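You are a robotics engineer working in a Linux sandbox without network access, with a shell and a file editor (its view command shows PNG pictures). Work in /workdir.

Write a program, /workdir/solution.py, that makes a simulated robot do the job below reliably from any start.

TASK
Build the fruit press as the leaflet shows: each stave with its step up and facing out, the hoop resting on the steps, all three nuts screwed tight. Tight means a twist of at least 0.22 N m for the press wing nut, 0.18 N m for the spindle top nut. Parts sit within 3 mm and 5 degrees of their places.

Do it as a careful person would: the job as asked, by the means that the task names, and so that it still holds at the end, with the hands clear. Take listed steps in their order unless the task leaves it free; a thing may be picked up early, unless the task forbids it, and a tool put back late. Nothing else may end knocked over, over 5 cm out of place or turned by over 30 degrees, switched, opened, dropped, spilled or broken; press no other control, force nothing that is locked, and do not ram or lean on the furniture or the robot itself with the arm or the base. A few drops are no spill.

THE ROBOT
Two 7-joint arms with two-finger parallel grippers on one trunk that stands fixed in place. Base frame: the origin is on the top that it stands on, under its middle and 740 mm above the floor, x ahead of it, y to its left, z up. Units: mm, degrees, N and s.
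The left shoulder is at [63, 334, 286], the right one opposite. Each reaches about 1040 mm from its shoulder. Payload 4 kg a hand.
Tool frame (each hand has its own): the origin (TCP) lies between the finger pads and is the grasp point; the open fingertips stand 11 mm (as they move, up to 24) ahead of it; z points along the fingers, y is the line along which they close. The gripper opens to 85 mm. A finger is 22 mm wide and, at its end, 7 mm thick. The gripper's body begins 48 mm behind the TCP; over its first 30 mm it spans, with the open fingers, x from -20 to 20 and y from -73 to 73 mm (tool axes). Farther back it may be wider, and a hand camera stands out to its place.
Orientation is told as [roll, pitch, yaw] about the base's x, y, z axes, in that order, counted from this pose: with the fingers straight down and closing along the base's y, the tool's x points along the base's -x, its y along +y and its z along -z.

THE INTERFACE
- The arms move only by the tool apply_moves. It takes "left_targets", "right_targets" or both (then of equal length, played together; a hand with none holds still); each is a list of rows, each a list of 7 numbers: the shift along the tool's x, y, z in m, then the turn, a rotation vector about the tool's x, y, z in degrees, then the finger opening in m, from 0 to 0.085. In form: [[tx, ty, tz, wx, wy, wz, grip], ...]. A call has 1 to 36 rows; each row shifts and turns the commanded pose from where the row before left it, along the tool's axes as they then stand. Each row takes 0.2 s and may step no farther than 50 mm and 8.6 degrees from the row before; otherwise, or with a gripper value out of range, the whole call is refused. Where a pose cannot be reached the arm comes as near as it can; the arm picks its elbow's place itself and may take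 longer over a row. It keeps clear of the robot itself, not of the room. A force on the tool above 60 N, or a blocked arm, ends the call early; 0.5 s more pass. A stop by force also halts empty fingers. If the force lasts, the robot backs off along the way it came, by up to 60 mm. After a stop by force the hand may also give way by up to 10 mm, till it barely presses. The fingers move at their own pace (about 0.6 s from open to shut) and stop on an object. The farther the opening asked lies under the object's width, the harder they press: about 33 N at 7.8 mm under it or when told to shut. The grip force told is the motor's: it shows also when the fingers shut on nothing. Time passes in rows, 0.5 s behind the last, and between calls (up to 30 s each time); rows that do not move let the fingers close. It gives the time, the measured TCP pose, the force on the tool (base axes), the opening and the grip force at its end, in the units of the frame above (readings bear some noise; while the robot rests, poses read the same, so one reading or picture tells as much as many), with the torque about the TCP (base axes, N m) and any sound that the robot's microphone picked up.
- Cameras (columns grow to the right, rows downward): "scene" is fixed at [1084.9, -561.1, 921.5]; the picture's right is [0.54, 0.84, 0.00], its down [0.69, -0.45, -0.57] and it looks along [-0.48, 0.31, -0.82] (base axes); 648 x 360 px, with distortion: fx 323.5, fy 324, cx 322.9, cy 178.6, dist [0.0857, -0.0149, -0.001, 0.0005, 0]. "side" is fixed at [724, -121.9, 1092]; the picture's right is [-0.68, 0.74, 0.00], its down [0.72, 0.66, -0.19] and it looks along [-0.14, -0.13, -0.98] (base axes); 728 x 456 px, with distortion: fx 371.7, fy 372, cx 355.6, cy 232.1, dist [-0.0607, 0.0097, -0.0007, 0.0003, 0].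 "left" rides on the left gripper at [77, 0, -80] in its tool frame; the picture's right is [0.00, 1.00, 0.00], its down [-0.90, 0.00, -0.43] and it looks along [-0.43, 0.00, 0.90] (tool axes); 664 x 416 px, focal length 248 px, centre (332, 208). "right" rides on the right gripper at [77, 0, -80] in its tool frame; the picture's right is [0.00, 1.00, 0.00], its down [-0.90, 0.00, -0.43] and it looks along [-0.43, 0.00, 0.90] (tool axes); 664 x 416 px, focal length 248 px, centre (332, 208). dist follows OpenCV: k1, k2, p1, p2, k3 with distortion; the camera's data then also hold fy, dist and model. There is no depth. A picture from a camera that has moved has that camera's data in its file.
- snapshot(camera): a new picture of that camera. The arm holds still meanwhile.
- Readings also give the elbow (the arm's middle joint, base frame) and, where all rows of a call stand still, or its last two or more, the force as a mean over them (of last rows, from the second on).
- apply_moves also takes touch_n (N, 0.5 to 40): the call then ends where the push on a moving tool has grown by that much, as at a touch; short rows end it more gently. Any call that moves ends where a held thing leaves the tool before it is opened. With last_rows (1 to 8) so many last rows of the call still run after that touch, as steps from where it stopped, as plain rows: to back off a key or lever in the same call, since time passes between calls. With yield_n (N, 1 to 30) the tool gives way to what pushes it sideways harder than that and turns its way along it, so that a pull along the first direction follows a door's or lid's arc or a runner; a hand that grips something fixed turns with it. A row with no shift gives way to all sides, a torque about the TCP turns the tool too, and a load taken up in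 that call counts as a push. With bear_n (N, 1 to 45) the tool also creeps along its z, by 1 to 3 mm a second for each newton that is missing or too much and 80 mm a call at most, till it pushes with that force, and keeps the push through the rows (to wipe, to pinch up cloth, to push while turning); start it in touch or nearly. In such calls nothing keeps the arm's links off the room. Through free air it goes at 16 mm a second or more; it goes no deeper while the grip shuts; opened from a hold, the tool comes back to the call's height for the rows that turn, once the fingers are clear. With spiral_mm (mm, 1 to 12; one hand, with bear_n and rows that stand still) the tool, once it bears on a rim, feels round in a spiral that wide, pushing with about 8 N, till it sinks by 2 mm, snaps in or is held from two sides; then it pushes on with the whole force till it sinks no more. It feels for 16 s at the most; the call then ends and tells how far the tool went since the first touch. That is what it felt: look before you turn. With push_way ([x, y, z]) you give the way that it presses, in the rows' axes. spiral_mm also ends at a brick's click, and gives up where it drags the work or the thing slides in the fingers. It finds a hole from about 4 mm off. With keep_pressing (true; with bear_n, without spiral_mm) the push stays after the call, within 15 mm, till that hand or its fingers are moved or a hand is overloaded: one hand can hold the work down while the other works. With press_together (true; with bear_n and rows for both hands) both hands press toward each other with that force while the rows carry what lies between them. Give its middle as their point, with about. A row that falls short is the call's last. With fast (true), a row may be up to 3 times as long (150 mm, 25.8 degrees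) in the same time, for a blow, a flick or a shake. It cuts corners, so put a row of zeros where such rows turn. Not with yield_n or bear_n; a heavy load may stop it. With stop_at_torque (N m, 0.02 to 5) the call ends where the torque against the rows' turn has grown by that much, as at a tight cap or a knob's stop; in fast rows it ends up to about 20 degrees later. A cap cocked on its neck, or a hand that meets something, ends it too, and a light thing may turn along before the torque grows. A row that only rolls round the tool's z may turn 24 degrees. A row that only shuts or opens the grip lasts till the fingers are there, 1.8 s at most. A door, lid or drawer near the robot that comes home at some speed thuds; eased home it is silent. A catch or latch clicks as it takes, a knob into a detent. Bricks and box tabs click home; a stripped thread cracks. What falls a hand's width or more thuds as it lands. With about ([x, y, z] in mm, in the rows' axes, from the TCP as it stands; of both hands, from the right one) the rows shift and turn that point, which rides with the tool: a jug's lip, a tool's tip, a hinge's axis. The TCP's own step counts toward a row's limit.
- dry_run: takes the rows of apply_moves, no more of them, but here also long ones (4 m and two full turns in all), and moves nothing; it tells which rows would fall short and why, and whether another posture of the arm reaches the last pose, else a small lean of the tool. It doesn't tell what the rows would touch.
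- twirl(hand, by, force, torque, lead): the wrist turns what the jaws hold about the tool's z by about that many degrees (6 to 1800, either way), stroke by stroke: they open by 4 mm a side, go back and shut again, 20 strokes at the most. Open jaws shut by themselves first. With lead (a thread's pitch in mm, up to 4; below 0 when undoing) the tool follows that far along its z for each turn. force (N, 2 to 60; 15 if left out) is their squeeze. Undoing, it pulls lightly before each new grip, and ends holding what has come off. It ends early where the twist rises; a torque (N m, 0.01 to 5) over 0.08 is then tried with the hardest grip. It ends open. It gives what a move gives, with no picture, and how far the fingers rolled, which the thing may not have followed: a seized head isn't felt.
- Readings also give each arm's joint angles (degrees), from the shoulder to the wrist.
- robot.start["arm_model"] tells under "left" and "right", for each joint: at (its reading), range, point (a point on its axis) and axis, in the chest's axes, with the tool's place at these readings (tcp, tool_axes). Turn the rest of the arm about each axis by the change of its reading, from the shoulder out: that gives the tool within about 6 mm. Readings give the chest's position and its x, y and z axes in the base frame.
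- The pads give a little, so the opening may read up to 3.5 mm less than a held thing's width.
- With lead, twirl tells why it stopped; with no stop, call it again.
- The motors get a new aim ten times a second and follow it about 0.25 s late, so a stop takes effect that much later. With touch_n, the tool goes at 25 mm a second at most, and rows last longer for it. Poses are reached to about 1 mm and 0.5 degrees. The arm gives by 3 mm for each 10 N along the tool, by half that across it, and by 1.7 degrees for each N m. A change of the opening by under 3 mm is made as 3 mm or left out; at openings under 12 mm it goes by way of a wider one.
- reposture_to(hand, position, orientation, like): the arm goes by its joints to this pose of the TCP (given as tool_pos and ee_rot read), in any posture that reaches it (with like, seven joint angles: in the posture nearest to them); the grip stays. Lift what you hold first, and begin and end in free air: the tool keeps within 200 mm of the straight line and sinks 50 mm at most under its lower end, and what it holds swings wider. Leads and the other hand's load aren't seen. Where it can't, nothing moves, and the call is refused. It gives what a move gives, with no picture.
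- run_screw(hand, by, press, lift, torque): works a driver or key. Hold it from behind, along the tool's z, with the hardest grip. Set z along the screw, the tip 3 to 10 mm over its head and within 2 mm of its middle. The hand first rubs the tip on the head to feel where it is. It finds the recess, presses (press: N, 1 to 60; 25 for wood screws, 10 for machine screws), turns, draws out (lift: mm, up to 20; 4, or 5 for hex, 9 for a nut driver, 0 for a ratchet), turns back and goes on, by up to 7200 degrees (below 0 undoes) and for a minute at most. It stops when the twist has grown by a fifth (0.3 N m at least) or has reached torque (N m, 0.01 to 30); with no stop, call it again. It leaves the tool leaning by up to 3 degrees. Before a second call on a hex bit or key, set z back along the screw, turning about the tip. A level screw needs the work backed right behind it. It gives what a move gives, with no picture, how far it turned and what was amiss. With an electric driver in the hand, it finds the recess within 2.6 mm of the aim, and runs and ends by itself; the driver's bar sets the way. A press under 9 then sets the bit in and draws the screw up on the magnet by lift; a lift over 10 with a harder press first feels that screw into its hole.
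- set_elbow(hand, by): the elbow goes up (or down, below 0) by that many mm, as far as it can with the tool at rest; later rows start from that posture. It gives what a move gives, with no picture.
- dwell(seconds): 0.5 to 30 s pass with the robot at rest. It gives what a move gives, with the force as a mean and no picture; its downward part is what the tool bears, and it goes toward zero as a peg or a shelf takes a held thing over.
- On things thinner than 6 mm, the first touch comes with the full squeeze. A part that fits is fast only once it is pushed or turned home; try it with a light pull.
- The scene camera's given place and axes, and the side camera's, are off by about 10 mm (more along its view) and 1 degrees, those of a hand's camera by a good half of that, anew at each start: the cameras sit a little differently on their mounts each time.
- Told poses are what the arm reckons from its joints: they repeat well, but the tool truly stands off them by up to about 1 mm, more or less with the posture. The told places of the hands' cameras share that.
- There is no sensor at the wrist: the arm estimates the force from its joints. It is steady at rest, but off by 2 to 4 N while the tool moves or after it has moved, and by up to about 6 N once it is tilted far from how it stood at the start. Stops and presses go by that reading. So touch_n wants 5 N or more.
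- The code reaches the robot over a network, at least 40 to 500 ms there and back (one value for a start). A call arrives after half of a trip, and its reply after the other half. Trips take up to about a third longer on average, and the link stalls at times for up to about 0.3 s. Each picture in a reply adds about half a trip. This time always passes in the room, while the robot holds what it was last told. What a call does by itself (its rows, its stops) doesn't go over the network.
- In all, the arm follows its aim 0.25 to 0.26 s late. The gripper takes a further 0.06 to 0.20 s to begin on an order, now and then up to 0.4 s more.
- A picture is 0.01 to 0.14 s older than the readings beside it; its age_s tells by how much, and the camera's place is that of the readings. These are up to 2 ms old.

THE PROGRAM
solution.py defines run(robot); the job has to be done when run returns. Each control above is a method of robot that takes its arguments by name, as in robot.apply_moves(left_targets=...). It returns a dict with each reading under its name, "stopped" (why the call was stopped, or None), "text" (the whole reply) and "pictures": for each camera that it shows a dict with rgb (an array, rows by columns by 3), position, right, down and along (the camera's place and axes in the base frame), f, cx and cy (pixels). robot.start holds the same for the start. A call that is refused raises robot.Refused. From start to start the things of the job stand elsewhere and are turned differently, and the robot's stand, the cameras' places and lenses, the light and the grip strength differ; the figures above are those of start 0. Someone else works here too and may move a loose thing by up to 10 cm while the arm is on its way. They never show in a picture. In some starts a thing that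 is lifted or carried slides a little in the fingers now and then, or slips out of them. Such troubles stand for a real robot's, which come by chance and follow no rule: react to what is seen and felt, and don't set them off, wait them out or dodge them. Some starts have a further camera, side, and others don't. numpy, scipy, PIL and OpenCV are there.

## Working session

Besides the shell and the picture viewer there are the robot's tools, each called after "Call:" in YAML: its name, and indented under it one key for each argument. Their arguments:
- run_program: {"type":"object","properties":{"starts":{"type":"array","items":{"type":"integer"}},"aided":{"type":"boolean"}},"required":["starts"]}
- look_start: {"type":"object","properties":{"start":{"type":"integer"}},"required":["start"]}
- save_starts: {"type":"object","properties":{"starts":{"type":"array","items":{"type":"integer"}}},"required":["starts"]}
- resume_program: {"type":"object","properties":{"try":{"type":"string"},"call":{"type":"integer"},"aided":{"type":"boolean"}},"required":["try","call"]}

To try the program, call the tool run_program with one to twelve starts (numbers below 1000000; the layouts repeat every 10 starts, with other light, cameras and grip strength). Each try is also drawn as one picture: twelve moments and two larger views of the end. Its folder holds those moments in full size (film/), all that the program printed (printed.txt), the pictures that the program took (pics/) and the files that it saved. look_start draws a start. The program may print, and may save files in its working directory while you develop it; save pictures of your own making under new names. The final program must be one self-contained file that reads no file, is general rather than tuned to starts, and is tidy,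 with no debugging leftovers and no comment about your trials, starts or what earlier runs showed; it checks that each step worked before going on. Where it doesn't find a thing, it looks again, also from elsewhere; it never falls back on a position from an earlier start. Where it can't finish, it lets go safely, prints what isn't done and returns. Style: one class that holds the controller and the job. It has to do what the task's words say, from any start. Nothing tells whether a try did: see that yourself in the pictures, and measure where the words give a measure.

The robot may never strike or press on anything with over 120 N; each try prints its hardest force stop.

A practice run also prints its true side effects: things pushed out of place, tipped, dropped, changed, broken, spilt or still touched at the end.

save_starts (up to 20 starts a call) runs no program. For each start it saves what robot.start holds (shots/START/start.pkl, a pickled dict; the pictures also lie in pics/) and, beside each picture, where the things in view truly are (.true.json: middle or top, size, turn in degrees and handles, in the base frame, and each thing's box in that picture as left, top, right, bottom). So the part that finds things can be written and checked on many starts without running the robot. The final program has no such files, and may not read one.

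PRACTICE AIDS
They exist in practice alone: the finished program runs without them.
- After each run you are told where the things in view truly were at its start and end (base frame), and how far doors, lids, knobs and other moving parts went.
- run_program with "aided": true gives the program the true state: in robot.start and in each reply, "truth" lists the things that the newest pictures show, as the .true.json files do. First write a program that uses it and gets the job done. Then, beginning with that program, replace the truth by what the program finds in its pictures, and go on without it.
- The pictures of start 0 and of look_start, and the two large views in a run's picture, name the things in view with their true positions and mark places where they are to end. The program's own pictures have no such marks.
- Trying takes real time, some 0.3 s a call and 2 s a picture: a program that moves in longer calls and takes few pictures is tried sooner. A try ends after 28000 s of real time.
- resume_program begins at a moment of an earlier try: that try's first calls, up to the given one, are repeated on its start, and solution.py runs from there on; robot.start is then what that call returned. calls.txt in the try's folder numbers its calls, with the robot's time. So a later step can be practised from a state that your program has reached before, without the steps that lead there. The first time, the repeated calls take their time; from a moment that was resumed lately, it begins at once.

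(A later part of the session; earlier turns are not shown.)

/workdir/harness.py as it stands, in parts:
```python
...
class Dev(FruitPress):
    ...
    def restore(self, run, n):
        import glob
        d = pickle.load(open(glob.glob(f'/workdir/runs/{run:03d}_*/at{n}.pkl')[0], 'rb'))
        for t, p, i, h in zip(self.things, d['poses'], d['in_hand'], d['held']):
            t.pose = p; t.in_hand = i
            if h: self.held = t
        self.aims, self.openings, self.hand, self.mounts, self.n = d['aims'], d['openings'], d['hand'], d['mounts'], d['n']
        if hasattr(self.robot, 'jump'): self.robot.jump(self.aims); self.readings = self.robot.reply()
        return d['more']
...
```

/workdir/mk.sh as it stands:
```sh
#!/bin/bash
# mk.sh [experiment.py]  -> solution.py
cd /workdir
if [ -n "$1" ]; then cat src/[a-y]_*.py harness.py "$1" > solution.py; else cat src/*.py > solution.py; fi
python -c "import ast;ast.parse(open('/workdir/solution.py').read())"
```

```bash
cd /workdir && cat src/c_vision.py src/d_arm.py src/d_grips.py
```

```text
# ---------------------------------------------------------------- pictures
#
# A view holds a picture, its camera's pose (x right, y down, z along the view),
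# its lens, and a mask of the pixels that the robot's own fingers leave free.

def make_view(picture, mount=np.eye(4)):
    rgb = picture["rgb"]
    told = frame(picture["position"], picture["along"], picture["right"])
    lab = cv2.cvtColor(rgb.astype(np.float32) / 255, cv2.COLOR_RGB2Lab)
    return Record(rgb=rgb, lab=cv2.GaussianBlur(lab, (0, 0), 0.6), told=told, pose=told @ mount,
                  focal=np.array([picture["f"], picture.get("fy", picture["f"])]),
                  centre=np.array([picture["cx"], picture["cy"]]) - 0.5,
                  dist=np.asarray(picture.get("dist", np.zeros(5)), float),
                  free=np.ones(rgb.shape[:2], np.uint8), slopes={}, maps=None)


def project(view, points):
    local = place(inverse(view.pose), points)
    flat = local[..., :2] / np.maximum(local[..., 2:], 1.0)
    if view.dist.any():
        r2 = np.minimum((flat ** 2).sum(axis=-1, keepdims=True), 2.0)
        flat = flat * (1 + view.dist[0] * r2 + view.dist[1] * r2 ** 2)
    return np.where(local[..., 2:] > 1, flat * view.focal + view.centre, -1e4)


def sample(image, pixels, smooth=cv2.INTER_LINEAR):
    """The image at these pixels, zero outside."""
    flat = pixels.reshape(-1, 2).astype(np.float32)
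    padded = np.zeros((len(flat) // 1024 + 1, 1024, 2), np.float32)
    padded.reshape(-1, 2)[:len(flat)] = np.clip(flat, -100, 5000)
    values = cv2.remap(image, padded, None, smooth)
    return values.reshape(-1, *image.shape[2:])[:len(flat)].reshape(pixels.shape[:-1] + image.shape[2:])


def in_sight(view, pixels, border=3):
    size = np.array(view.free.shape[::-1])
    inside = ((pixels > border) & (pixels < size - 1 - border)).all(axis=-1)
    return inside & (sample(view.free, pixels, cv2.INTER_NEAREST) > 0)


def edge_pixels(view, points, ways):
    """Pixels of edge points, and the normals of the edges there."""
    pixels = project(view, points)
    along = unit(project(view, points + 0.2 * ways) - pixels)
    return pixels, np.stack([-along[..., 1], along[..., 0]], axis=-1)


def find_edges(view, pixels, normals, reach):
    """Offset along each normal to the likeliest edge within reach pixels, and its contrast."""
    steps = np.arange(-2 * np.ceil(reach) - 3, 2 * np.ceil(reach) + 4) / 2
    along = np.stack([normals[:, 1], -normals[:, 0]], axis=1)
    scan = pixels[:, None] + steps[:, None] * normals[:, None]
    profile = sum(sample(view.lab, scan + k * along[:, None], cv2.INTER_CUBIC) for k in (-1, 0, 1)) / 3
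    slope = np.linalg.norm(profile[:, 2:] - profile[:, :-2], axis=2)
    before, middle, after = slope[:, :-2], slope[:, 1:-1], slope[:, 2:]
    steps = steps[2:-2]
    peak = (middle >= before) & (middle > after) & in_sight(view, scan[:, 2:-2])
    merit = np.where(peak, np.sqrt(middle) * np.exp(-(steps / reach) ** 2), 0)
    best = np.arange(len(pixels)), merit.argmax(axis=1)
    a, b, c = before[best], middle[best], after[best]
    offset = steps[best[1]] + 0.25 * np.clip((c - a) / np.maximum(2 * b - a - c, 1e-6), -1, 1)
    return offset, np.where(merit[best] > 0, b, 0)


def fit(s, T, views, spread, reaches=(8, 5, 3, 2, 1.5, 1.5), others=(), axes=None):
    """Move the shape from pose T till its edges lie on those in the views.

    spread is how far the pose may be off, along and about the axes of the pose `axes`
    (by default the shape's own); 0 holds that freedom fixed. The result has the pose, the
    share of its edge points that found an edge, and their number.
    """
    spread = np.asarray(spread, float)
    axes = T if axes is None else axes
    grip = inverse(axes) @ T
    x = np.zeros(6)

    def pose(x):
        return axes @ shift(*x[:3] * spread[:3]) @ turn(x[3:] * spread[3:]) @ grip

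    share, count = 0.0, 0
    for reach in reaches:
        now, slopes, offsets, contrasts = pose(x), [], [], []
        nudged = [pose(x + 1e-3 * e) for e in np.eye(6)]
        for view in views:
            points, ways = visible_edges(s, now, view.pose[:3, 3], others)
            pixels, normals = edge_pixels(view, place(now, points), ways @ now[:3, :3].T)
            seen = in_sight(view, pixels)
            points, pixels, normals = points[seen], pixels[seen], normals[seen]
            offset, contrast = find_edges(view, pixels, normals, reach)
            slopes.append(np.stack([((project(view, place(n, points)) - pixels) * normals).sum(axis=1) / 1e-3
                                    for n in nudged], axis=1))
            offsets.append(offset)
            contrasts.append(contrast)
        slope, offset, contrast = map(np.concatenate, (slopes, offsets, contrasts))
        count = len(offset)
        if count < 8:
            return Record(pose=T, share=0.0, count=count)
        trust = contrast ** 2 / (contrast ** 2 + 3.0 ** 2)
        step = np.zeros(6)
        for scale in (0.6, 0.4, 0.3, 0.3):
            weight = trust / (1 + ((offset - slope @ step) / (scale * reach)) ** 2) ** 2
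            normal = slope.T * weight @ slope + np.eye(6)
            step = np.linalg.solve(normal, slope.T @ (weight * offset) - x)
        x = x + step
        share = float(np.mean(trust * np.exp(-((offset - slope @ step) / 0.8) ** 2)))
    return Record(pose=pose(x), share=share, count=count)


def slope_map(view, blur):
    """Per pixel, the products of the colour slopes, scaled so that a clear edge counts 1."""
    if blur not in view.slopes:
        gx, gy = (cv2.Sobel(view.lab, cv2.CV_32F, *d, scale=0.125) for d in ((1, 0), (0, 1)))
        xx, xy, yy = ((a * b).sum(axis=2) for a, b in ((gx, gx), (gx, gy), (gy, gy)))
        products = np.dstack([xx - yy, 2 * xy]) * (view.free / (xx + yy + 3.0 ** 2))[..., None]
        view.slopes[blur] = cv2.GaussianBlur(products.astype(np.float32), (0, 0), blur) * np.float32(1 + 0.6 * blur)
    return view.slopes[blur]


def sweep(s, poses, shifts, views, blur, others=(), most=200):
    """Score each pose at each shift by how well the shape's edges run along those in the views."""
    scores = np.zeros((len(poses), len(shifts)))
    for i, T in enumerate(poses):
        total = 1e-6
        for view in views:
            points, ways = visible_edges(s, T, view.pose[:3, 3], others)
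            if not len(points):
                continue
            pick = np.linspace(0, len(points) - 1, min(most, len(points))).astype(int)
            points = place(T, points[pick])
            _, n = edge_pixels(view, points, ways[pick] @ T[:3, :3].T)
            pixels = project(view, points + shifts[:, None])
            doubled = np.c_[n[:, 0] ** 2 - n[:, 1] ** 2, 2 * n[:, 0] * n[:, 1]]
            scores[i] += (sample(slope_map(view, blur), pixels) * doubled).sum(axis=(1, 2))
            total = total + in_sight(view, pixels).sum(axis=1) + 0.15 * len(points)
        scores[i] /= total
    return scores


def grid(radius, step, heights=(0,)):
    ticks = np.arange(-(radius // step), radius // step + 1) * step
    return np.array([p for p in product(ticks, ticks, heights) if np.hypot(*p[:2]) <= radius], float)



# ---------------------------------------------------------------- arms and hands

HANDS = ("right", "left")
DOWN = np.diag([-1.0, 1.0, -1.0, 1.0])
CAMERA = frame([77, 0, -80], [-0.43, 0, 0.90], Y)
WIDE = 85.0
NEAREST, FARTHEST = 258.0, 722.0


def make_arm(start, hand):
    """The arm's joint points, joint axes and tool pose with all joints at zero."""
    model = start["arm_model"][hand]
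    chest = frame(start["chest position"], start["chest axes"][2], start["chest axes"][0])
    arm = Record(points=place(chest, model["point"]), axes=unit(model["axis"]) @ chest[:3, :3].T,
                 tool=chest @ frame(model["tcp"], model["tool_axes"][2], model["tool_axes"][0]))
    tools, points, axes = arm_chain(arm, -np.array([model["at"]]))
    return Record(points=points[0], axes=axes[0], tool=tools[0], limits=np.array(model["range"]),
                  wrist=place(inverse(tools[0]), points[0, 5]))


def arm_chain(arm, postures):
    """Tool poses, joint points and joint axes for rows of joint angles."""
    angles = np.radians(postures)[..., None, None]
    cross = np.cross(np.eye(3), arm.axes[:, None])
    links = np.tile(np.eye(4), (len(postures), 7, 1, 1))
    links[..., :3, :3] += np.sin(angles) * cross + (1 - np.cos(angles)) * (cross @ cross)
    links[..., :3, 3] = arm.points - np.einsum("njab,jb->nja", links[..., :3, :3], arm.points)
    for j in range(1, 7):
        links[:, j] = links[:, j - 1] @ links[:, j]
    points, axes = (np.einsum("njab,jb->nja", links[..., :3, :3], v) for v in (arm.points, arm.axes))
    return links[:, 6] @ arm.tool, points + links[..., :3, 3], axes


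def follow(arm, postures, goals, rounds=2):
    """Postures that reach the goals with the least joint motion, as the robot chooses them."""
    for _ in range(rounds):
        tools, points, axes = arm_chain(arm, postures)
        left = goals[:, :3, :3] @ tools[:, :3, :3].transpose(0, 2, 1)
        error = np.c_[(goals - tools)[:, :3, 3] / 1000, (left - left.transpose(0, 2, 1))[:, [2, 0, 1], [1, 2, 0]] / 2]
        slopes = np.dstack([np.cross(axes, tools[:, None, :3, 3] - points) / 1000, axes])
        normal = slopes.transpose(0, 2, 1) @ slopes + 1e-5 * np.eye(6)
        postures = postures + np.degrees(slopes @ np.linalg.solve(normal, error[..., None]))[..., 0]
    return postures


def track(arm, posture, way):
    postures = []
    for goal in way:
        posture = follow(arm, posture[None], goal[None])[0]
        postures.append(posture)
    return np.array(postures)


def stretch(arm, tools):
    """From the shoulder to the wrist, for each tool pose."""
    return tools[:, :3, :3] @ arm.wrist + tools[:, :3, 3] - arm.points[1]


def elbow_up(arm, tools):
    """The postures that reach these tool poses with the elbow at its highest."""
    def zyz(R):
        return np.degrees(np.c_[np.arctan2(R[:, 1, 2], R[:, 0, 2]), np.arccos(np.clip(R[:, 2, 2], -1, 1)),
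                                np.arctan2(R[:, 2, 1], -R[:, 2, 0])])

    upper, fore = distance(arm.points[3], arm.points[1]), distance(arm.points[5], arm.points[3])
    out = stretch(arm, tools)
    span = np.clip(np.linalg.norm(out, axis=1), upper - fore + 1, upper + fore - 1)
    lift = np.degrees(np.arccos((upper ** 2 + span ** 2 - fore ** 2) / (2 * upper * span)))
    bend = np.degrees(np.arccos((span ** 2 - upper ** 2 - fore ** 2) / (2 * upper * fore)))
    lean = np.degrees(np.arctan2(np.hypot(out[:, 0], out[:, 1]), out[:, 2])) - lift
    slew = np.degrees(np.arctan2(out[:, 1], out[:, 0]))
    forearm = Rotation.from_euler("ZY", np.c_[slew, lean + bend], degrees=True).as_matrix()
    wrist = zyz(forearm.transpose(0, 2, 1) @ tools[:, :3, :3] @ arm.tool[:3, :3].T)
    senses = np.sign(arm.axes.sum(axis=1))
    return follow(arm, np.c_[slew, lean, 0 * slew, bend, wrist] * senses, tools)


def leeway(arm, postures):
    """Degrees that each posture keeps from the joints' ends, a straight wrist and a straight elbow."""
    ends = np.minimum(postures - arm.limits[:, 0], arm.limits[:, 1] - postures)
    return np.min([(ends * (1, 1, 1, 2, 1, 1.5, 1)).min(axis=1), postures[:, 5] - 12, postures[:, 3] - 10], axis=0)


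def within_reach(arm, tools, nearest, farthest):
    """The poses, slid level toward or away from the shoulder till the arm reaches them."""
    out = stretch(arm, tools)
    flat = np.hypot(out[:, 0], out[:, 1])
    least, most = (np.sqrt(np.maximum(r ** 2 - out[:, 2] ** 2, 170 ** 2)) for r in (nearest, farthest))
    tools = tools.copy()
    tools[:, :2, 3] += out[:, :2] * (np.clip(flat, least, most) / flat - 1)[:, None]
    return tools


def arm_balls(arm, postures):
    """Balls along the upper arm and the forearm, for each posture."""
    points = arm_chain(arm, postures)[1]
    shares = np.linspace(0.2, 1, 9)[:, None]
    centres = np.hstack([points[:, [a]] + shares * (points[:, [b]] - points[:, [a]]) for a, b in ((1, 3), (3, 5))])
    return np.dstack([centres, np.full(centres.shape[:2], 52.0)])


def fingertip(gap):
    """How far the fingertips stand ahead of the TCP; they swing forward as they shut."""
    return np.sqrt(57.5 ** 2 - (gap / 2 - 5.7) ** 2) - 33


def hand_balls(gap):
    """Balls that fill the gripper, its camera and the wrist, in the tool's frame."""
    def fill(radius, xs, a, b, count):
        return [(x, y, z, radius) for x in xs for y, z in np.linspace(a, b, count)]

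    y, tip = gap / 2, fingertip(gap)
    finger = np.array(
        fill(0.5, (-10.5, 0, 10.5), (y + 0.5, tip - 0.5), (y + 6, tip - 0.5), 2)
        + fill(3.25, (-7.75, 0, 7.75), (y + 3.25, tip - 3.25), (y + 3.25, tip - 35), 7)
        + fill(3.5, (-7.5, 0, 7.5), (y + 7, tip - 9), (y + 10, tip - 35), 5)
        + fill(7, (-7, 7), (y + 12, tip - 40), (y + 25, tip - 51), 3)
        + fill(7, (-5, 5), (y + 25, tip - 51), (55 + gap / 12, -63 - gap / 3.5), 5)
        + fill(6.5, (-13, 0, 13), (y + 7.6, tip - 44.5), (13, -77), 6)
        + fill(10, (-10, 10), (8, -68), (45, -72), 4)
        + fill(22, (-9, 9), (0, -100), (20, -100), 2))
    body = (fill(43, (0,), (0, -128), (0, -310), 7) + fill(43, (45,), (0, -148), (0, -165), 2)
            + fill(26, (50, 83), (0, -104), (0, -104), 1) + fill(20, (-37,), (0, -98), (0, -118), 2))
    return np.vstack([finger, finger * (1, -1, 1, 1), body])


def outline_balls(s, spacing=7.0):
    """Small balls over a shape's corners, edges and rods."""
    rods = [np.linspace(cone[[0, 1, 2, 6]], cone[[3, 4, 5, 7]], 8)[1:-1] for cone in s.cones if cone[6] < 14]
    points = np.concatenate([*s.solids, s.edges[:, 0]])
    points = points[np.unique(np.round(points / spacing), axis=0, return_index=True)[1]]
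    return np.vstack([np.c_[points, np.full(len(points), 1.0)], *rods])


def mask_fingers(view, gap):
    """Mark the pixels of a hand camera's view that its own gripper covers."""
    balls = hand_balls(gap)
    centres = place(view.told @ inverse(CAMERA), balls[:, :3])
    depths = place(inverse(view.pose), centres)[:, 2]
    for pixel, depth, ball in zip(project(view, centres), depths, balls):
        if ball[3] < 15 and depth > 15:
            cv2.circle(view.free, np.int32(np.round(pixel)), int(view.focal[0] * (ball[3] + 1.8) / depth + 1), 0, -1)


# ---------------------------------------------------------------- ways to hold and to lay down the parts

def pinches(centre, closing, approach, width, tilts, bites, spare=9.0, cost=0.0):
    """Grips across `closing`, tilted about it, whose fingertips pass the centre by each bite.

    A grip holds the tool's pose in the part's frame. Upright and deep grips cost least.
    """
    grips = []
    for tilt, bite, side in product(tilts, bites, (1, -1)):
        z = turn(closing, tilt)[:3, :3] @ approach
        pose = frame(np.asarray(centre, float) + (bite - fingertip(width)) * z, z, np.cross(side * closing, z))
        grips.append(Record(pose=pose, width=width, opening=min(width + 2 * spare, WIDE),
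                            cost=cost + min(abs(tilt), 50) * 0.05 + (1 - bite / max(bites)) * 2))
    return grips


def both_ways(*tilts):
    return sorted({*tilts, *(-t for t in tilts)})


def spun(step):
    return [turn(Z, a) for a in range(0, 360, step)]


def make_part(name, s, grips, twins=(np.eye(4),), rests=(np.eye(4),), **facts):
    """A loose part. Its twins are the turns that leave it as it was, its rests the ways it lies on a top."""
    return Record(name=name, shape=s, grips=grips, twins=np.array(twins), rests=list(rests), pose=None, in_hand=None,
                  **facts)


def ring_part():
    grips = [grip for a in range(36, 145, 9)
             for grip in pinches(51.5 * heading(a) + 11 * Z, heading(a), -Z, 22, both_ways(0, 10, 18, 26, 34), (8, 6, 4, 2))]
    return make_part("ring", make_ring(), grips, spun(180))


def stave_part():
    grips = [grip for x in (0, -4, 4)
             for grip in pinches((x, 0, 80), Y, -Z, 12, both_ways(0, 8, 16, 24, 32), (22, 14, 7), 6, abs(x) * 0.15)]
    return make_part("stave", make_stave(), grips)


def hoop_part():
    grips = pinches((53.5, 0, 22), X, -Z, 4, both_ways(0, 10, 20, 30, 40), (16, 10, 6, 3), 7)
    return make_part("hoop", make_hoop(), grips, spun(20))


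def plunger_part():
    grips = pinches((0, 0, 82), Y, -Z, 24.6, both_ways(0, 15, 30, 40, 50, 60), (14, 9), 6)
    return make_part("plunger", make_plunger(), grips, spun(20))


def beam_part():
    grips = [grip for closing in (X, Y)
             for grip in pinches((0, 0, 66), closing, -Z, 10, both_ways(0, 10, 20, 30), (4.5,), 10)]
    return make_part("beam", make_beam(), grips, spun(180))


def wing_nut_part():
    grips = pinches((0, 0, 14), X, -Z, 42, range(-165, 181, 15), (9, 6, 3, 1), 7)
    return make_part("wing nut", make_wing_nut(), grips, spun(180))


def bar_part():
    grips = pinches((0, 0, 6), Y, -Z, 27, both_ways(0, 15, 30), (4, 2), 7)
    return make_part("bar", make_bar(), grips, spun(180))


def top_nut_part():
    grips = pinches((0, 0, 7), Y, -Z, 27, both_ways(0, 15, 30, 40, 50, 60), (5, 3, 1, -1, -3), 7)
    return make_part("top nut", make_top_nut(), grips, spun(20))
```

```bash
cd /workdir && cat src/e_control.py exp/e3.py exp/e1.py
```

```text
# ---------------------------------------------------------------- the controller and the job

class FruitPress:
    """Drives the robot, keeps track of where every thing lies, and builds the press."""

    def __init__(self, robot):
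        self.robot = robot
        self.readings = robot.start
        self.arms = {hand: make_arm(robot.start, hand) for hand in HANDS}
        self.aims = {hand: self.tool(hand) for hand in HANDS}
        self.openings = dict.fromkeys(HANDS, WIDE)
        self.mounts = {}
        self.hand = "right"
        self.held = None
        self.things = [Record(name="stand", shape=make_robot_stand(self.arms.values()), pose=np.eye(4))]

    # ------------------------------------------------------------ readings and plain moves

    def reading(self, name, hand=None):
        return np.array(self.readings[f"{hand or self.hand}_{name}"], float)

    def tool(self, hand=None):
        roll, pitch, yaw = self.reading("ee_rot", hand)
        return shift(*self.reading("tool_pos", hand)) @ turn(Z, yaw) @ turn(Y, pitch) @ turn(X, roll) @ DOWN

    @property
    def aim(self):
        return self.aims[self.hand]

    def call(self, control, **arguments):
        reply = getattr(self.robot, control)(**arguments)
        if "right_tool_pos" in reply:
            self.readings = reply
            if self.held:
                self.held.pose = self.tool() @ self.held.in_hand
        return reply

    def play(self, way, openings=None, **options):
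        """Send the tool through these poses, one a row. Tells whether all rows ran."""
        openings = np.broadcast_to(self.openings[self.hand] if openings is None else openings, len(way))
        start = self.aim
        steps = [inverse(A) @ B for A, B in zip([start, *way], way)]
        rows = [[*map(float, S[:3, 3] / 1000), *map(float, rotation_vector(S)), float(opening) / 1000]
                for S, opening in zip(steps, openings)]
        self.aims[self.hand], self.openings[self.hand] = way[-1], float(openings[-1])
        for first in range(0, len(rows), 36):
            reply = self.call("apply_moves", **{f"{self.hand}_targets": rows[first:first + 36]}, **options)
            if reply["stopped"] or "out of reach" in reply["text"]:
                self.aims[self.hand] = tool = self.tool()
                if "on the row's line" in reply["text"]:
                    self.aims[self.hand] = min(through(start, way, stride=0.25, swing=0.25), key=lambda T: sum(apart(T, tool)))
                return False
        return True

    def slide(self, *poses, speed=120.0, opening=None, **options):
        """Straight through these poses, at this many mm a second."""
        return self.play(through(self.aim, poses, stride=speed / 5), opening, **options)

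    def set_fingers(self, opening):
        self.play([self.aim], opening)

    # ------------------------------------------------------------ keeping clear

    def gaps(self, balls, ignore=(), enough=20.0):
        """For each set of balls, its least distance to the table and the things on it."""
        gaps = np.minimum((balls[..., 2] - balls[..., 3]).min(axis=1), enough)
        for thing in self.things:
            if thing.pose is not None and thing is not self.held and not any(thing is t for t in ignore):
                gaps = np.minimum(gaps, gaps_to(thing.shape, thing.pose, balls, enough))
        return gaps

    def load_balls(self):
        """The working hand and what it holds, in the tool's frame."""
        if not self.held:
            return hand_balls(max(self.openings[self.hand], self.reading("finger_gap")))
        load = place_balls(self.held.in_hand[None], outline_balls(self.held.shape))[0]
        return np.vstack([hand_balls(self.reading("finger_gap")), load])

    def arm_gaps(self, hand, postures, idle=True):
        """How far the arm keeps from the things, and arm and hand from the idle arm."""
        balls = arm_balls(self.arms[hand], postures)
        gaps = self.gaps(balls[:, 2:], enough=30)
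        if idle:
            def whole(hand, postures):
                tools = arm_chain(self.arms[hand], postures)[0]
                outline = np.array([(0, 0, z, 75) for z in (-40, -150, -250)] + [(60, 0, -130, 55)], float)
                return np.hstack([arm_balls(self.arms[hand], postures), place_balls(tools, outline)])

            other = HANDS[1 - HANDS.index(hand)]
            mine, theirs = whole(hand, postures), whole(other, self.reading("joint angles", other)[None])[0]
            between = np.linalg.norm(mine[:, :, None, :3] - theirs[:, :3], axis=3) - mine[:, :, None, 3] - theirs[:, 3]
            gaps = np.minimum(gaps, between.min(axis=(1, 2)))
        return gaps

    def find_route(self, goal, then=(), margin=14.0):
        """A clear way of rows to the goal, from which the arm can go on through the poses `then`."""
        arm, start, balls = self.arms[self.hand], self.aim, self.load_balls()
        posture = self.reading("joint angles")
        ends = np.array([start, goal])
        spans = np.linalg.norm(stretch(arm, ends), axis=1)
        margin = min(margin, self.gaps(place_balls(ends, balls)).min() - 1)
        least_leeway = min(4, leeway(arm, posture[None])[0] - 1)
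        top = ends[:, 2, 3].max()
        detours = [(None, 0)] + [(top + rise, aside) for aside in (0, 120, -120) for rise in (0, 45, 90, 140, 200, 270)]
        for (height, aside), long_way in product(detours, (False, True)):
            if height is None:
                way = blend(start, goal, long_way=long_way)
            else:
                A, B = (shift(z=height - T[2, 3]) @ T for T in ends)
                level_leg = blend(A, B, long_way=long_way)
                bow = np.sin(np.linspace(0, np.pi, len(level_leg) + 1)[1:, None])
                level_leg[:, :3, 3] += aside * bow * unit(np.cross(Z, B[:3, 3] - A[:3, 3]))
                way = np.concatenate([blend(start, A), level_leg, blend(B, goal)])
            way = within_reach(arm, way, min(NEAREST + 15, *spans), max(FARTHEST - 15, *spans))
            way = through(start, [*way[:-1], goal], stride=48, swing=8.4)
            postures = track(arm, posture, [*way, *through(goal, [goal, *then])])
            if (leeway(arm, postures).min() > least_leeway and self.arm_gaps(self.hand, postures).min() > 8
                    and self.gaps(place_balls(through(start, way, stride=14, swing=4), balls)).min() >= margin):
                return way
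        return None

    def swing_to(self, goal):
        """Go by the joints to the goal, ending with the elbow up, if that way is clear."""
        arm = self.arms[self.hand]
        postures = np.linspace(self.reading("joint angles"), elbow_up(arm, goal[None])[0], 40)
        tools = arm_chain(arm, postures)[0]
        if (leeway(arm, postures[-1:])[0] < 0 or self.arm_gaps(self.hand, postures).min() < 8
                or self.gaps(place_balls(tools, self.load_balls()), enough=30).min() < 25):
            return False
        angles = Rotation.from_matrix((goal @ DOWN)[:3, :3]).as_euler("ZYX", degrees=True)[::-1]
        try:
            reply = self.call("reposture_to", hand=self.hand, position=goal[:3, 3].tolist(),
                              orientation=angles.tolist(), like=postures[-1].tolist())
        except self.robot.Refused:
            return False
        self.aims[self.hand] = goal if max(apart(goal, self.tool())) < 2 else self.tool()
        return not reply["stopped"]

    def elbow_droop(self):
        arm = self.arms[self.hand]
        elbows = arm_chain(arm, np.array([self.reading("joint angles"), elbow_up(arm, self.aim[None])[0]]))[1][:, 3]
        return distance(*elbows)

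    def travel(self, goal, opening=None, then=()):
        """Go to the goal through free air."""
        def high(T):
            return within_reach(self.arms[self.hand], (shift(z=max(0, 340 - T[2, 3])) @ T)[None], 300, 680)[0]

        if max(apart(self.aim, self.tool())) > 2:
            self.aims[self.hand] = self.tool()
        if self.elbow_droop() > 130:
            self.swing_to(self.aim)
        way = self.find_route(goal, then)
        if way is None:
            up = self.find_route(high(self.aim))
            if up is not None and self.play(up) and (self.swing_to(high(goal)) or self.swing_to(self.aim)):
                way = self.find_route(goal, then)
        if way is None:
            raise RuntimeError("found no clear way for the hand")
        if not self.play(way, opening):
            raise RuntimeError("the hand was stopped on its way")

    def rest_pose(self, hand):
        return shift(330, 380 * np.sign(self.arms[hand].points[0, 1]), 400) @ turn(Z, 90 if hand == "right" else 60) @ DOWN

    def change_to(self, hand):
        """Put the working hand out of the way and go on with this one."""
        if hand != self.hand:
            self.travel(self.rest_pose(self.hand))
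            self.hand = hand

    # ------------------------------------------------------------ choosing grips

    def rate_grips(self, hand, part, poses, lift, grips=None):
        """How well each grip suits the part at each pose, when the hand comes and goes straight up and down."""
        arm, grips = self.arms[hand], grips or part.grips
        tools = (np.array(poses)[:, None] @ np.array([grip.pose for grip in grips])).reshape(-1, 4, 4)
        which_pose, which_grip = np.divmod(np.arange(len(tools)), len(grips))
        scores = np.full(len(tools), -np.inf)
        live = np.nonzero(tools[:, 2, 2] < -0.3)[0]
        for height in (0, lift):
            span = np.linalg.norm(stretch(arm, shift(z=height) @ tools[live]), axis=1)
            live = live[(span > NEAREST) & (span < FARTHEST)]
        if not len(live):
            return scores.reshape(len(poses), -1)
        postures = [elbow_up(arm, shift(z=height) @ tools[live]) for height in (0, lift)]
        free = np.minimum(*(leeway(arm, q) for q in postures))
        clear = (free > 7) & (self.arm_gaps(hand, postures[0], idle=False) > 15)
        live = live[clear]
        scores[live] = np.minimum(free[clear], 30) * 0.08 - np.array([grip.cost for grip in grips])[which_grip[live]]
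        room = np.full(len(tools), 5.0)
        for width, opening in {(grip.width, grip.opening) for grip in grips}:
            some = live[[(grips[g].width, grips[g].opening) == (width, opening) for g in which_grip[live]]]
            shut, wide = hand_balls(width), hand_balls(opening)
            for height, balls in [(0, shut), *((h, wide) for h in np.linspace(0, lift, int(lift / 14) + 2))]:
                some = some[room[some] > 1]
                placed = place_balls(shift(z=height) @ tools[some], balls)
                room[some] = np.minimum(room[some], self.gaps(placed, [part], 5))
                if balls is wide and height < 60:
                    local = place_balls(inverse(np.array(poses))[which_pose[some]] @ shift(z=height) @ tools[some], balls)
                    room[some[gaps_to(part.shape, np.eye(4), local, 2) < 0.5]] = 0
        return np.where(room > 1, scores + np.sqrt(np.maximum(room, 0)) * 2 - 4.5, -np.inf).reshape(len(poses), -1)

    # ------------------------------------------------------------ looking

    def look(self):
        picture = self.call("snapshot", camera=self.hand)["pictures"][self.hand]
        view = make_view(picture, self.mounts.get(self.hand, np.eye(4)))
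        mask_fingers(view, self.reading("finger_gap"))
        return view

    def others(self, *things):
        """The shapes and poses of all else that may hide these things."""
        return [(t.shape, t.pose) for t in self.things if t.pose is not None and not any(t is s for s in things)]

    def refit(self, thing, views, spread, reaches=(5, 3, 2, 1.5), axes=None, least=0.25):
        """Bring the thing's pose in line with these views; tells whether they show it there."""
        result = fit(thing.shape, thing.pose, views, spread, reaches, self.others(thing), axes)
        self.note(thing, result)
        if result.share > least:
            thing.pose = result.pose
        return result.share > least

    def note(self, thing, result):
        pass

    # ------------------------------------------------------------ taking and setting

    def take(self, part, grip, lift):
        """Take the part by this grip and lift it. Tells whether the fingers hold it."""
        at = part.pose @ grip.pose
        self.travel(shift(z=lift) @ at, grip.opening, then=[at])
        if self.slide(at, touch_n=10):
            self.set_fingers(0)
            if -4.5 < self.reading("finger_gap") - grip.width < 2.5:
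                off = inverse(self.tool()) @ at
                part.in_hand = shift(off[0, 3], 0, off[2, 3]) @ turn(Y, rotation_vector(off)[1]) @ inverse(grip.pose)
                self.held = part
                self.slide(shift(z=lift) @ at)
                return True
            self.set_fingers(grip.opening)
        self.slide(shift(z=lift) @ at)
        return False

    def carry_to(self, pose):
        """The tool pose that brings the held part to this pose."""
        return pose @ inverse(self.held.in_hand)

    def lower(self, goal, first_touch, push=12.0, pace=1.3, twist=0.0):
        """Lower the held part to the goal, feeling round for the way in wherever it lands too high."""
        part = self.held
        tries = [np.zeros(3)] + [pace * r * heading(a + 45 * r) for r in (1, 2) for a in range(0, 360, 90 // r)]
        self.slide(self.carry_to(shift(z=first_touch + 3) @ goal))
        centre, height, tried = np.zeros(3), first_touch, 0
        while tried < len(tries):
            swivel = about(goal[:3, 3], turn(Z, twist * (0, 1, -1)[tried % 3]))
            below = shift(*centre + tries[tried]) @ swivel @ goal
            self.slide(self.carry_to(shift(z=height + 2.5) @ below), self.carry_to(shift(z=-2) @ below), touch_n=push)
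            reached = part.pose[2, 3] - goal[2, 3]
            if reached < 1.5:
                return True
            if reached < height - 1.5:
                centre, tried = (part.pose - goal)[:3, 3] * (1, 1, 0), 0
            else:
                tried += 1
            height = min(height, reached)
            self.slide(shift(z=2.5) @ self.aim)
        return False

    def let_go(self, opening, lift):
        self.held = None
        self.set_fingers(opening)
        self.slide(shift(z=lift) @ self.aim)
from scipy.optimize import linear_sum_assignment
def run(robot):
    d=Dev(robot); d.world0(); d.openings['right']=34; d.n=36
    if hasattr(robot,'jump'):
        d.aims={'left':pose(330,380,400,60),'right':shift(529.8,-132.1,260.2)@turn(Z,-139.7)@turn(Y,-19.6)@DOWN}; robot.jump(d.aims); d.readings=robot.reply()
    d.ring.pose=d.base.pose@shift(z=PAN_FLOOR)
    order=(18,90,162,54,126,198,270,342,234,306)
    picks=np.array([d.rate_grips('right',s,[s.pose],30)[0] for s in d.staves])
    keep=[s.pose for s in d.staves]; sets=[]
    for s,a in zip(d.staves,order):
        s.pose=d.ring.pose@slot_pose(a); sets.append(d.rate_grips('right',s,[s.pose],95)[0])
    for s,p in zip(d.staves,keep): s.pose=p
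    both=np.array(sets)[:,None]+picks[None]; best=both.max(2); print(best)
    for slot,k in zip(*linear_sum_assignment(np.exp(-np.maximum(best,-30)/2))):
            s=d.staves[k]; angle=order[slot]; grip=s.grips[int(both[slot,k].argmax())]
            print('stave',s.pose[:2,3],'slot',angle,'grip',show(grip.pose@DOWN),best[slot,k])
            d.travel(shift(z=55)@s.pose@grip.pose,grip.opening); v=d.look()
            d.refit(s,[v],(2,2,0,.5,.5,1))
            if not d.take(s,grip,30): return
            goal=d.ring.pose@slot_pose(angle)
            d.travel(d.carry_to(shift(z=110)@goal),then=[d.carry_to(goal)])
            d.slide(d.carry_to(shift(z=27)@goal)); v=d.look()
            d.refit(d.ring,[v],(1,1,0,0,0,1))
            if d.refit(s,[v],(1.5,.7,.5,.5,1,.5),axes=d.tool()): s.in_hand=inverse(d.tool())@s.pose
            goal=d.ring.pose@slot_pose(angle)
            ok=d.lower(goal,17); print('   LOWERED',ok,show(inverse(goal)@s.pose))
            if not ok: return
            d.let_go(grip.opening,45); s.pose=goal
            d.save('stave')
    d.slide(shift(z=60)@d.aim); d.look(); print(d.true('stave')); d.save('end')
def run(robot):
    d=Dev(robot); d.world0()
    d.hand='left'; d.travel(pose(330,380,400,60))
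    d.hand='right'
    d.travel(pose(450,-380,300,180))
    d.call('set_elbow',hand='right',by=-60)
    d.call('set_elbow',hand='right',by=200)
    print(elbow_up(d.arms['right'],d.aim[None]))
    T=pose(400,-150,330,270); q=elbow_up(d.arms['right'],T[None])[0]; print(q)
    d.call('reposture_to',hand='right',position=[400,-150,330],orientation=[0,0,-90],like=[float(x) for x in q]); d.aims['right']=T
    d.call('reposture_to',hand='right',position=[400,-150,330],orientation=[0,0,-90],like=[float(x) for x in q+[20,0,25,0,0,0,0]]); d.aims['right']=T
    d.raise_elbow()
    # close views of the spindle
    for eye,yaw in [((380,-118,215),180),((345,-70,205),215),((285,0,190),262),((300,30,130),255)]:
        T=d.camera_at(np.array(eye,float),(265,-118,115),yaw)
        # keep the tool above the work: aim the upper part of the picture at it
        for lean in range(0,60,5):
            T2=about(eye,turn(T[:3,1],lean))@T
            T3=about(eye,turn(T[:3,1],-lean))@T
            T2=T2 if T2[2,3]>T3[2,3] else T3
            if d.gaps(place_balls(T2[None],d.load_balls()))[0]>10 and leeway(d.arms['right'],elbow_up(d.arms['right'],T2[None]))[0]>5 and d.find_route(T2) is not None:
                print('lean',lean); d.travel(T2); d.look(); break
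    # ring
    d.travel(pose(760,-200,200,180,10,25)); v1=d.look()
    best=[]
    goals=[d.base.pose@shift(z=PAN_FLOOR)@turn(Z,a) for a in (0,180)]
    for a in range(0,360,9):
        for tilt in (0,15,20,25,30,-15,-20,-25,-30):
            for flip in (1,-1):
                y=heading(a)*flip; z=turn(heading(a),tilt)[:3,:3]@-Z
                low=2.5+11*np.sin(np.radians(abs(tilt)))
                G=frame(heading(a)*51.5+Z*10+z*((10-low)/np.cos(np.radians(tilt))-fingertip(23)),z,np.cross(y,z))
                if min(abs(wrap(a,180)),99)<30: continue
                A=d.ring.pose@G
                if not (np.linalg.norm(stretch(d.arms['right'],np.array([A,shift(z=40)@A])),axis=1)<FARTHEST).all(): continue
                for g in goals:
                    B=g@G; Ts=np.array([A]+[shift(z=h)@B for h in range(0,200,20)])
                    q=elbow_up(d.arms['right'],Ts); lw=leeway(d.arms['right'],q).min()
                    if lw<5: continue
                    up=np.array([shift(z=h+10)@B for h in range(0,200,10)]+[shift(z=10)@A])
                    gp=d.gaps(place_balls(up,hand_balls(34)),[d.ring]).min()
                    best.append((min(gp,9)-abs(tilt)*.1+min(lw,20)*.1,gp,lw,a,tilt,flip,G,g))
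    best.sort(key=lambda b:-b[0])
    for b in best[:6]: print(np.round(b[:6],1))
    G,g=best[0][6:]
    d.travel(d.ring.pose@G@shift(z=-60),45); v2=d.look()
    r=fit(d.ring.shape,d.ring.pose,[v1,v2],(3,3,0,0,0,3),(4,3,2,1.5),d.others(d.ring)); print('ring',show(r.pose),r.share,d.true('ring'))
    if r.share>.1: d.ring.pose=r.pose
    d.slide(d.ring.pose@G,speed=60)
    d.set_fingers(0); d.ring.in_hand=inverse(d.tool())@d.ring.pose; d.held=d.ring
    d.slide(shift(z=40)@d.aim,speed=60); v=d.look()
    r=fit(d.ring.shape,d.ring.pose,[v],(3,3,3,3,3,3),(6,4,3,2,1.5)); print('ring held',show(d.ring.pose),'->',show(r.pose),r.share,d.true('ring'))
    if r.share>.1: d.ring.in_hand=inverse(d.tool())@r.pose
    d.travel(shift(z=195)@g@inverse(d.ring.in_hand)); v=d.look()
    r=fit(d.ring.shape,d.ring.pose,[v],(2,2,1,2,2,2),(4,3,2,1.5)); print('ring held',show(d.ring.pose),'->',show(r.pose),r.share,d.true('ring'))
    r=fit(d.base.shape,d.base.pose,[v],(3,3,0,0,0,3),(4,3,2,1.5),d.others(d.base)); print('base',show(r.pose),r.share)
    pickle.dump(dict(in_hand=d.ring.in_hand,g=g),open('s.pkl','wb'))
    for h in (160,145,120,5):
        ok=d.slide(shift(z=h)@g@inverse(d.ring.in_hand),speed=40,touch_n=10); print(show(d.ring.pose))
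        d.look(); print(d.true('ring'),d.true('base'))
        if not ok: return
    d.slide(shift(z=-6)@g@inverse(d.ring.in_hand),speed=10,touch_n=6); print(show(d.ring.pose))
    d.held=None; d.set_fingers(34); d.slide(shift(z=200)@d.aim); d.look(); print(d.true('ring'),d.true('base'))
```

```bash
cd /workdir && sed -i "s/if hasattr(self.robot, 'jump')/if type(self.robot).__name__ == 'Fake'/" harness.py && sed -i "s/if hasattr(robot,'jump')/if type(robot).__name__=='Fake'/" exp/e3.py && ./mk.sh exp/e3.py && cat dev.py util.py ba.py && ls pics v
```

```text
"""offline helpers on top of the src pieces"""
import glob, json, inspect, pickle, time
for f in sorted(glob.glob('/workdir/src/[a-d]_*.py')): exec(compile(open(f).read(),f,'exec'))
from util import sheet
np.set_printoptions(precision=2,suppress=True,linewidth=170)
MR=shift(-2.9,3.15,-3.25)@turn([0.04,0.6,0.55]); ML=shift(2.1,-1.43,-1.29)@turn([0.55,-0.64,-0.22])
def V(p,M=np.eye(4),gap=85):
    d=json.load(open(p.replace('.png','.json'))); d['rgb']=np.ascontiguousarray(cv2.imread(p)[:,:,::-1])
    v=make_view(d,M); v.name=p; v.state=d.get('state')
    if 'dist' not in d and gap is not None:
        if 'mask_fingers' in globals(): mask_fingers(v,gap)
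        else:
            for sx in (0,1):
                P=np.array([(248,245),(222,245),(170,305),(70,335),(0,400),(0,416),(332,416),(332,385),(230,385),(232,330),(252,290)])
                if sx: P[:,0]=664-P[:,0]+4
                cv2.fillPoly(v.free,[P],0)
    return v
def show(T): return f'{T[:3,3]} rpy {Rotation.from_matrix(T[:3,:3]).as_euler("xyz",degrees=True)}'
def draw(v,items,k=3,crop=True,others=(),gain=1.3,size=None):
    im=cv2.resize(np.clip(v.rgb[:,:,::-1]*gain,0,255).astype('u1'),None,fx=k,fy=k,interpolation=cv2.INTER_CUBIC); allp=[]
    for s,T in items:
        p,w=visible_edges(s,T,v.pose[:3,3],others); px=project(v,place(T,p)); px=px[in_sight(v,px)]; allp.append(px)
        for q in px: cv2.circle(im,tuple(np.round(((q+.5)*k-.5)*16).astype(int)),14,(0,255,0),-1,cv2.LINE_AA,4)
    allp=np.concatenate(allp)
    if crop and len(allp):
        a=np.maximum(allp.min(0)-8,0)*k; b=(allp.max(0)+8)*k; im=im[int(a[1]):int(b[1]),int(a[0]):int(b[0])]
    if size: f=size/max(im.shape[:2]); im=cv2.resize(im,None,fx=f,fy=f,interpolation=cv2.INTER_AREA if f<1 else cv2.INTER_CUBIC)
    return im
def fitdims(make,names,groups,spread=(5,5,0,0,0,5),rounds=(3,2,1.5,1.5,1.5),**fixed):
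    """groups: list of [pose, views, others]; fits dimension parameters by coordinate search on edge agreement"""
    P={n:p.default for n,p in inspect.signature(make).parameters.items()}; P.update(fixed)
    def score(P,sig):
        s=make(**P); t=0;n=0
        for T,views,others in groups:
            for v in views:
                p,w=visible_edges(s,T,v.pose[:3,3],others); px,nr=edge_pixels(v,place(T,p),w@T[:3,:3].T); k=in_sight(v,px)
                if k.sum()<1: continue
                o,c=find_edges(v,px[k],nr[k],2.5*sig); t+=(c**2/(c**2+16)*np.exp(-(o/sig)**2)).sum(); n+=k.sum()
        return t/n
    for step,sig in [(1.5,1.5),(.7,1),(.3,.7),(.15,.6)]:
        for g in groups: r=fit(make(**P),g[0],g[1],spread,(4,3,2,1.5),g[2]); g[0]=r.pose
        for n in names:
            best=score(P,sig)
            for d in (step,-step):
                while True:
                    Q=dict(P); Q[n]+=d; sc=score(Q,sig)
                    if sc>best: best=sc;P=Q
                    else: break
    print({n:round(P[n],2) for n in names},'score',round(best,3))
    for g in groups: print('  ',show(g[0]))
    return P
def W(run,*ii):
    """views saved by the harness"""
    out=[]
    d0=glob.glob(f'/workdir/runs/{run:03d}_*')[0] if isinstance(run,int) else '/workdir/runs/'+run
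    for i in ii:
        p=f'{d0}/v{i:03d}.png'; d=json.load(open(p[:-3]+'json'))
        v=V(p,np.array(d['mount']),d['state'][d['hand']+'_finger_gap']); v.things=[(n,np.array(T)) for n,T in d['things']]; v.truth=d['truth']; v.hand=d['hand']; out.append(v)
    return out
def thing(v,name,k=0): return [T for n,T in v.things if n==name][k]
ims=[]
def go(make,names,T,views,spread=(5,5,0,0,0,5),others=(),n=2,size=500,**kw):
    r=fit(make(**kw),T,views,spread,others=others); print(make.__name__,show(r.pose),r.share,r.count)
    g=[[r.pose,views,others]]; P=fitdims(make,names,g,spread,**kw)
    for v in views[:n]: ims.append(draw(v,[(make(**P),g[0][0])],4,size=size,others=others))
    return g[0][0]
import cv2, numpy as np, json, pickle
def up(path,out,box=None,k=3):
    im=cv2.imread(path)
    if box: im=im[box[1]:box[3],box[0]:box[2]]
    cv2.imwrite(out,cv2.resize(im,None,fx=k,fy=k,interpolation=cv2.INTER_CUBIC))
def sheet(paths,out,cols=2,k=1.0):
    ims=[cv2.imread(p) if isinstance(p,str) else p for p in paths]
    h=max(i.shape[0] for i in ims); w=max(i.shape[1] for i in ims)
    rows=(len(ims)+cols-1)//cols
    S=np.zeros((rows*h,cols*w,3),np.uint8)
    for n,i in enumerate(ims):
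        S[n//cols*h:n//cols*h+i.shape[0],n%cols*w:n%cols*w+i.shape[1]]=i
    cv2.imwrite(out,cv2.resize(S,None,fx=k,fy=k,interpolation=cv2.INTER_CUBIC if k>=1 else cv2.INTER_AREA))
def cam(path):
    return {k:(np.array(v) if isinstance(v,list) else v) for k,v in json.load(open(path.replace('.png','.json'))).items()}
def ray(c,u,v):
    x=(u-c['cx'])/c['f']; y=(v-c['cy'])/c.get('fy',c['f'])
    if 'dist' in c:
        x,y=cv2.undistortPoints(np.array([[[x,y]]],float),np.eye(3),np.array(c['dist'],float))[0,0]
    d=x*c['right']+y*c['down']+c['along']
    return c['position'],d/np.linalg.norm(d)
def onz(c,u,v,z):
    o,d=ray(c,u,v); return o+d*(z-o[2])/d[2]
def tri(rays):
    A=np.zeros((3,3));b=np.zeros(3)
    for o,d in rays:
        M=np.eye(3)-np.outer(d,d);A+=M;b+=M@o
    return np.linalg.solve(A,b)
np.set_printoptions(precision=1,suppress=True,linewidth=160)
from scipy.spatial.transform import Rotation as Rot
X0=np.array([-2.9,3.15,-3.25,0.04,0.6,0.55])
def load(p,x=X0):
    c=cam(p); c['img']=cv2.imread(p); R=np.stack([c['right'],c['down'],c['along']],1)
    u,_,v=np.linalg.svd(R); R=u@v
    c['position']=c['position']+R@x[:3]; R=R@Rot.from_rotvec(x[3:6],degrees=True).as_matrix()
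    c['R']=R; c['right'],c['down'],c['along']=R.T; c['cx']-=.5;c['cy']-=.5
    return c
def proj(c,X):
    Y=(np.asarray(X,float)-c['position'])@c['R']
    return np.stack([Y[...,0]/Y[...,2]*c['f']+c['cx'],Y[...,1]/Y[...,2]*c['f']+c['cy']],-1)
def ortho(c,o,ex,ey,xr,yr,k=5,grid=10,gain=1.4):
    u,v=np.meshgrid(np.arange(xr[0]*k,xr[1]*k+1)/k,np.arange(yr[1]*k,yr[0]*k-1,-1)/k)
    uv=proj(c,np.array(o,float)+u[...,None]*np.array(ex,float)+v[...,None]*np.array(ey,float)).astype('f4')
    im=cv2.remap(c['img'],uv[...,0],uv[...,1],cv2.INTER_CUBIC); im=np.clip(im*gain,0,255).astype('u1')
    if grid:
        for x in range(-1000,1500,grid):
            for y in range(-1000,1500,grid):
                if xr[0]<=x<=xr[1] and yr[0]<=y<=yr[1]:
                    cv2.circle(im,(int((x-xr[0])*k),int((yr[1]-y)*k)),1,(0,255,0) if x and y else (255,0,255),-1)
        for x in range(-1000,1500,grid*2):
            if xr[0]<=x<=xr[1]: cv2.putText(im,str(x),(int((x-xr[0])*k)-8,10),0,.35,(255,255,0),1)
            if yr[0]<=x<=yr[1]: cv2.putText(im,str(x),(0,int((yr[1]-x)*k)+4),0,.35,(255,255,0),1)
    return im
def ex(a): return np.array([np.cos(np.radians(a)),np.sin(np.radians(a)),0])
EZ=np.array([0,0,1.])
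from util import *
from scipy.spatial.transform import Rotation as Rot
from scipy.optimize import least_squares
import sys,glob
def load(p):
    c=cam(p); c['img']=cv2.imread(p); c['R']=np.stack([c['right'],c['down'],c['along']],1); 
    u,_,v=np.linalg.svd(c['R']); c['R']=u@v
    return c
def corr(c,x):
    return c['position']+c['R']@x[:3], c['R']@Rot.from_rotvec(x[3:6],degrees=True).as_matrix()
def calib(cs,fitf=False):
    sift=cv2.SIFT_create(3000,contrastThreshold=0.01)
    G=np.stack([cv2.cvtColor(c['img'],cv2.COLOR_BGR2GRAY) for c in cs])
    m=(np.percentile(G,75,axis=0)<60)|(G.std(0)<18)
    m[:240]=False
    mask=(~cv2.dilate(m.astype('u1'),np.ones((13,13))).astype(bool)).astype('u1')*255
    F=[sift.detectAndCompute(cv2.resize(g,None,fx=1,fy=1),mask) for g in G]
    bf=cv2.BFMatcher(); M=[]
    for i in range(len(cs)):
        for j in range(i):
            for a,b in bf.knnMatch(F[i][1],F[j][1],k=2):
                if a.distance<0.7*b.distance: M.append((i,j,*F[i][0][a.queryIdx].pt,*F[j][0][a.trainIdx].pt))
    M=np.array(M); I=M[:,0].astype(int);J=M[:,1].astype(int)
    def res(x,k=slice(None)):
        PR=[corr(c,x) for c in cs]; P=np.array([a for a,b in PR]);R=np.array([b for a,b in PR])
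        f=cs[0]['f']+(x[6] if fitf else 0); o=(0.25-0.5) # sift offset; pixel centres
        def d(ii,uv):
            v=np.c_[(uv[:,0]-o*0-332+0.25)/f,(uv[:,1]-208+0.25)/f,np.ones(len(uv))]; v=np.einsum('nij,nj->ni',R[ii],v); return v/np.linalg.norm(v,axis=1)[:,None]
        a=d(I[k],M[k,2:4]);b=d(J[k],M[k,4:6]);t=P[J[k]]-P[I[k]]; t/=np.linalg.norm(t,axis=1)[:,None]
        na=np.cross(t,a);nb=np.cross(t,b)
        return f*np.sum(na*b,1)/np.sqrt(np.sum(na**2,1)+np.sum(nb**2,1))
    x=np.zeros(7)
    for th,sc in [(15,3),(5,1),(2,.5),(1.5,.4)]:
        k=np.abs(res(x))<th
        r=least_squares(lambda x:np.r_[res(x,k),x*.02],x,loss='cauchy',f_scale=sc); x=r.x
        print(len(M),k.sum(),np.round(x,2).tolist(),np.median(np.abs(res(x,k))))
    return x
if __name__=='__main__':
    cs=[load(f'runs/003_start0/r{i}.png') for i in range(3,25)]+[load(p) for p in sorted(glob.glob('runs/002_start0/leaf*.png'))]
    calib(cs); calib(cs,True); calib(cs[::2]); calib(cs[1::2])
pics:

v:
a.png
a2.png
b.png
c.png
```

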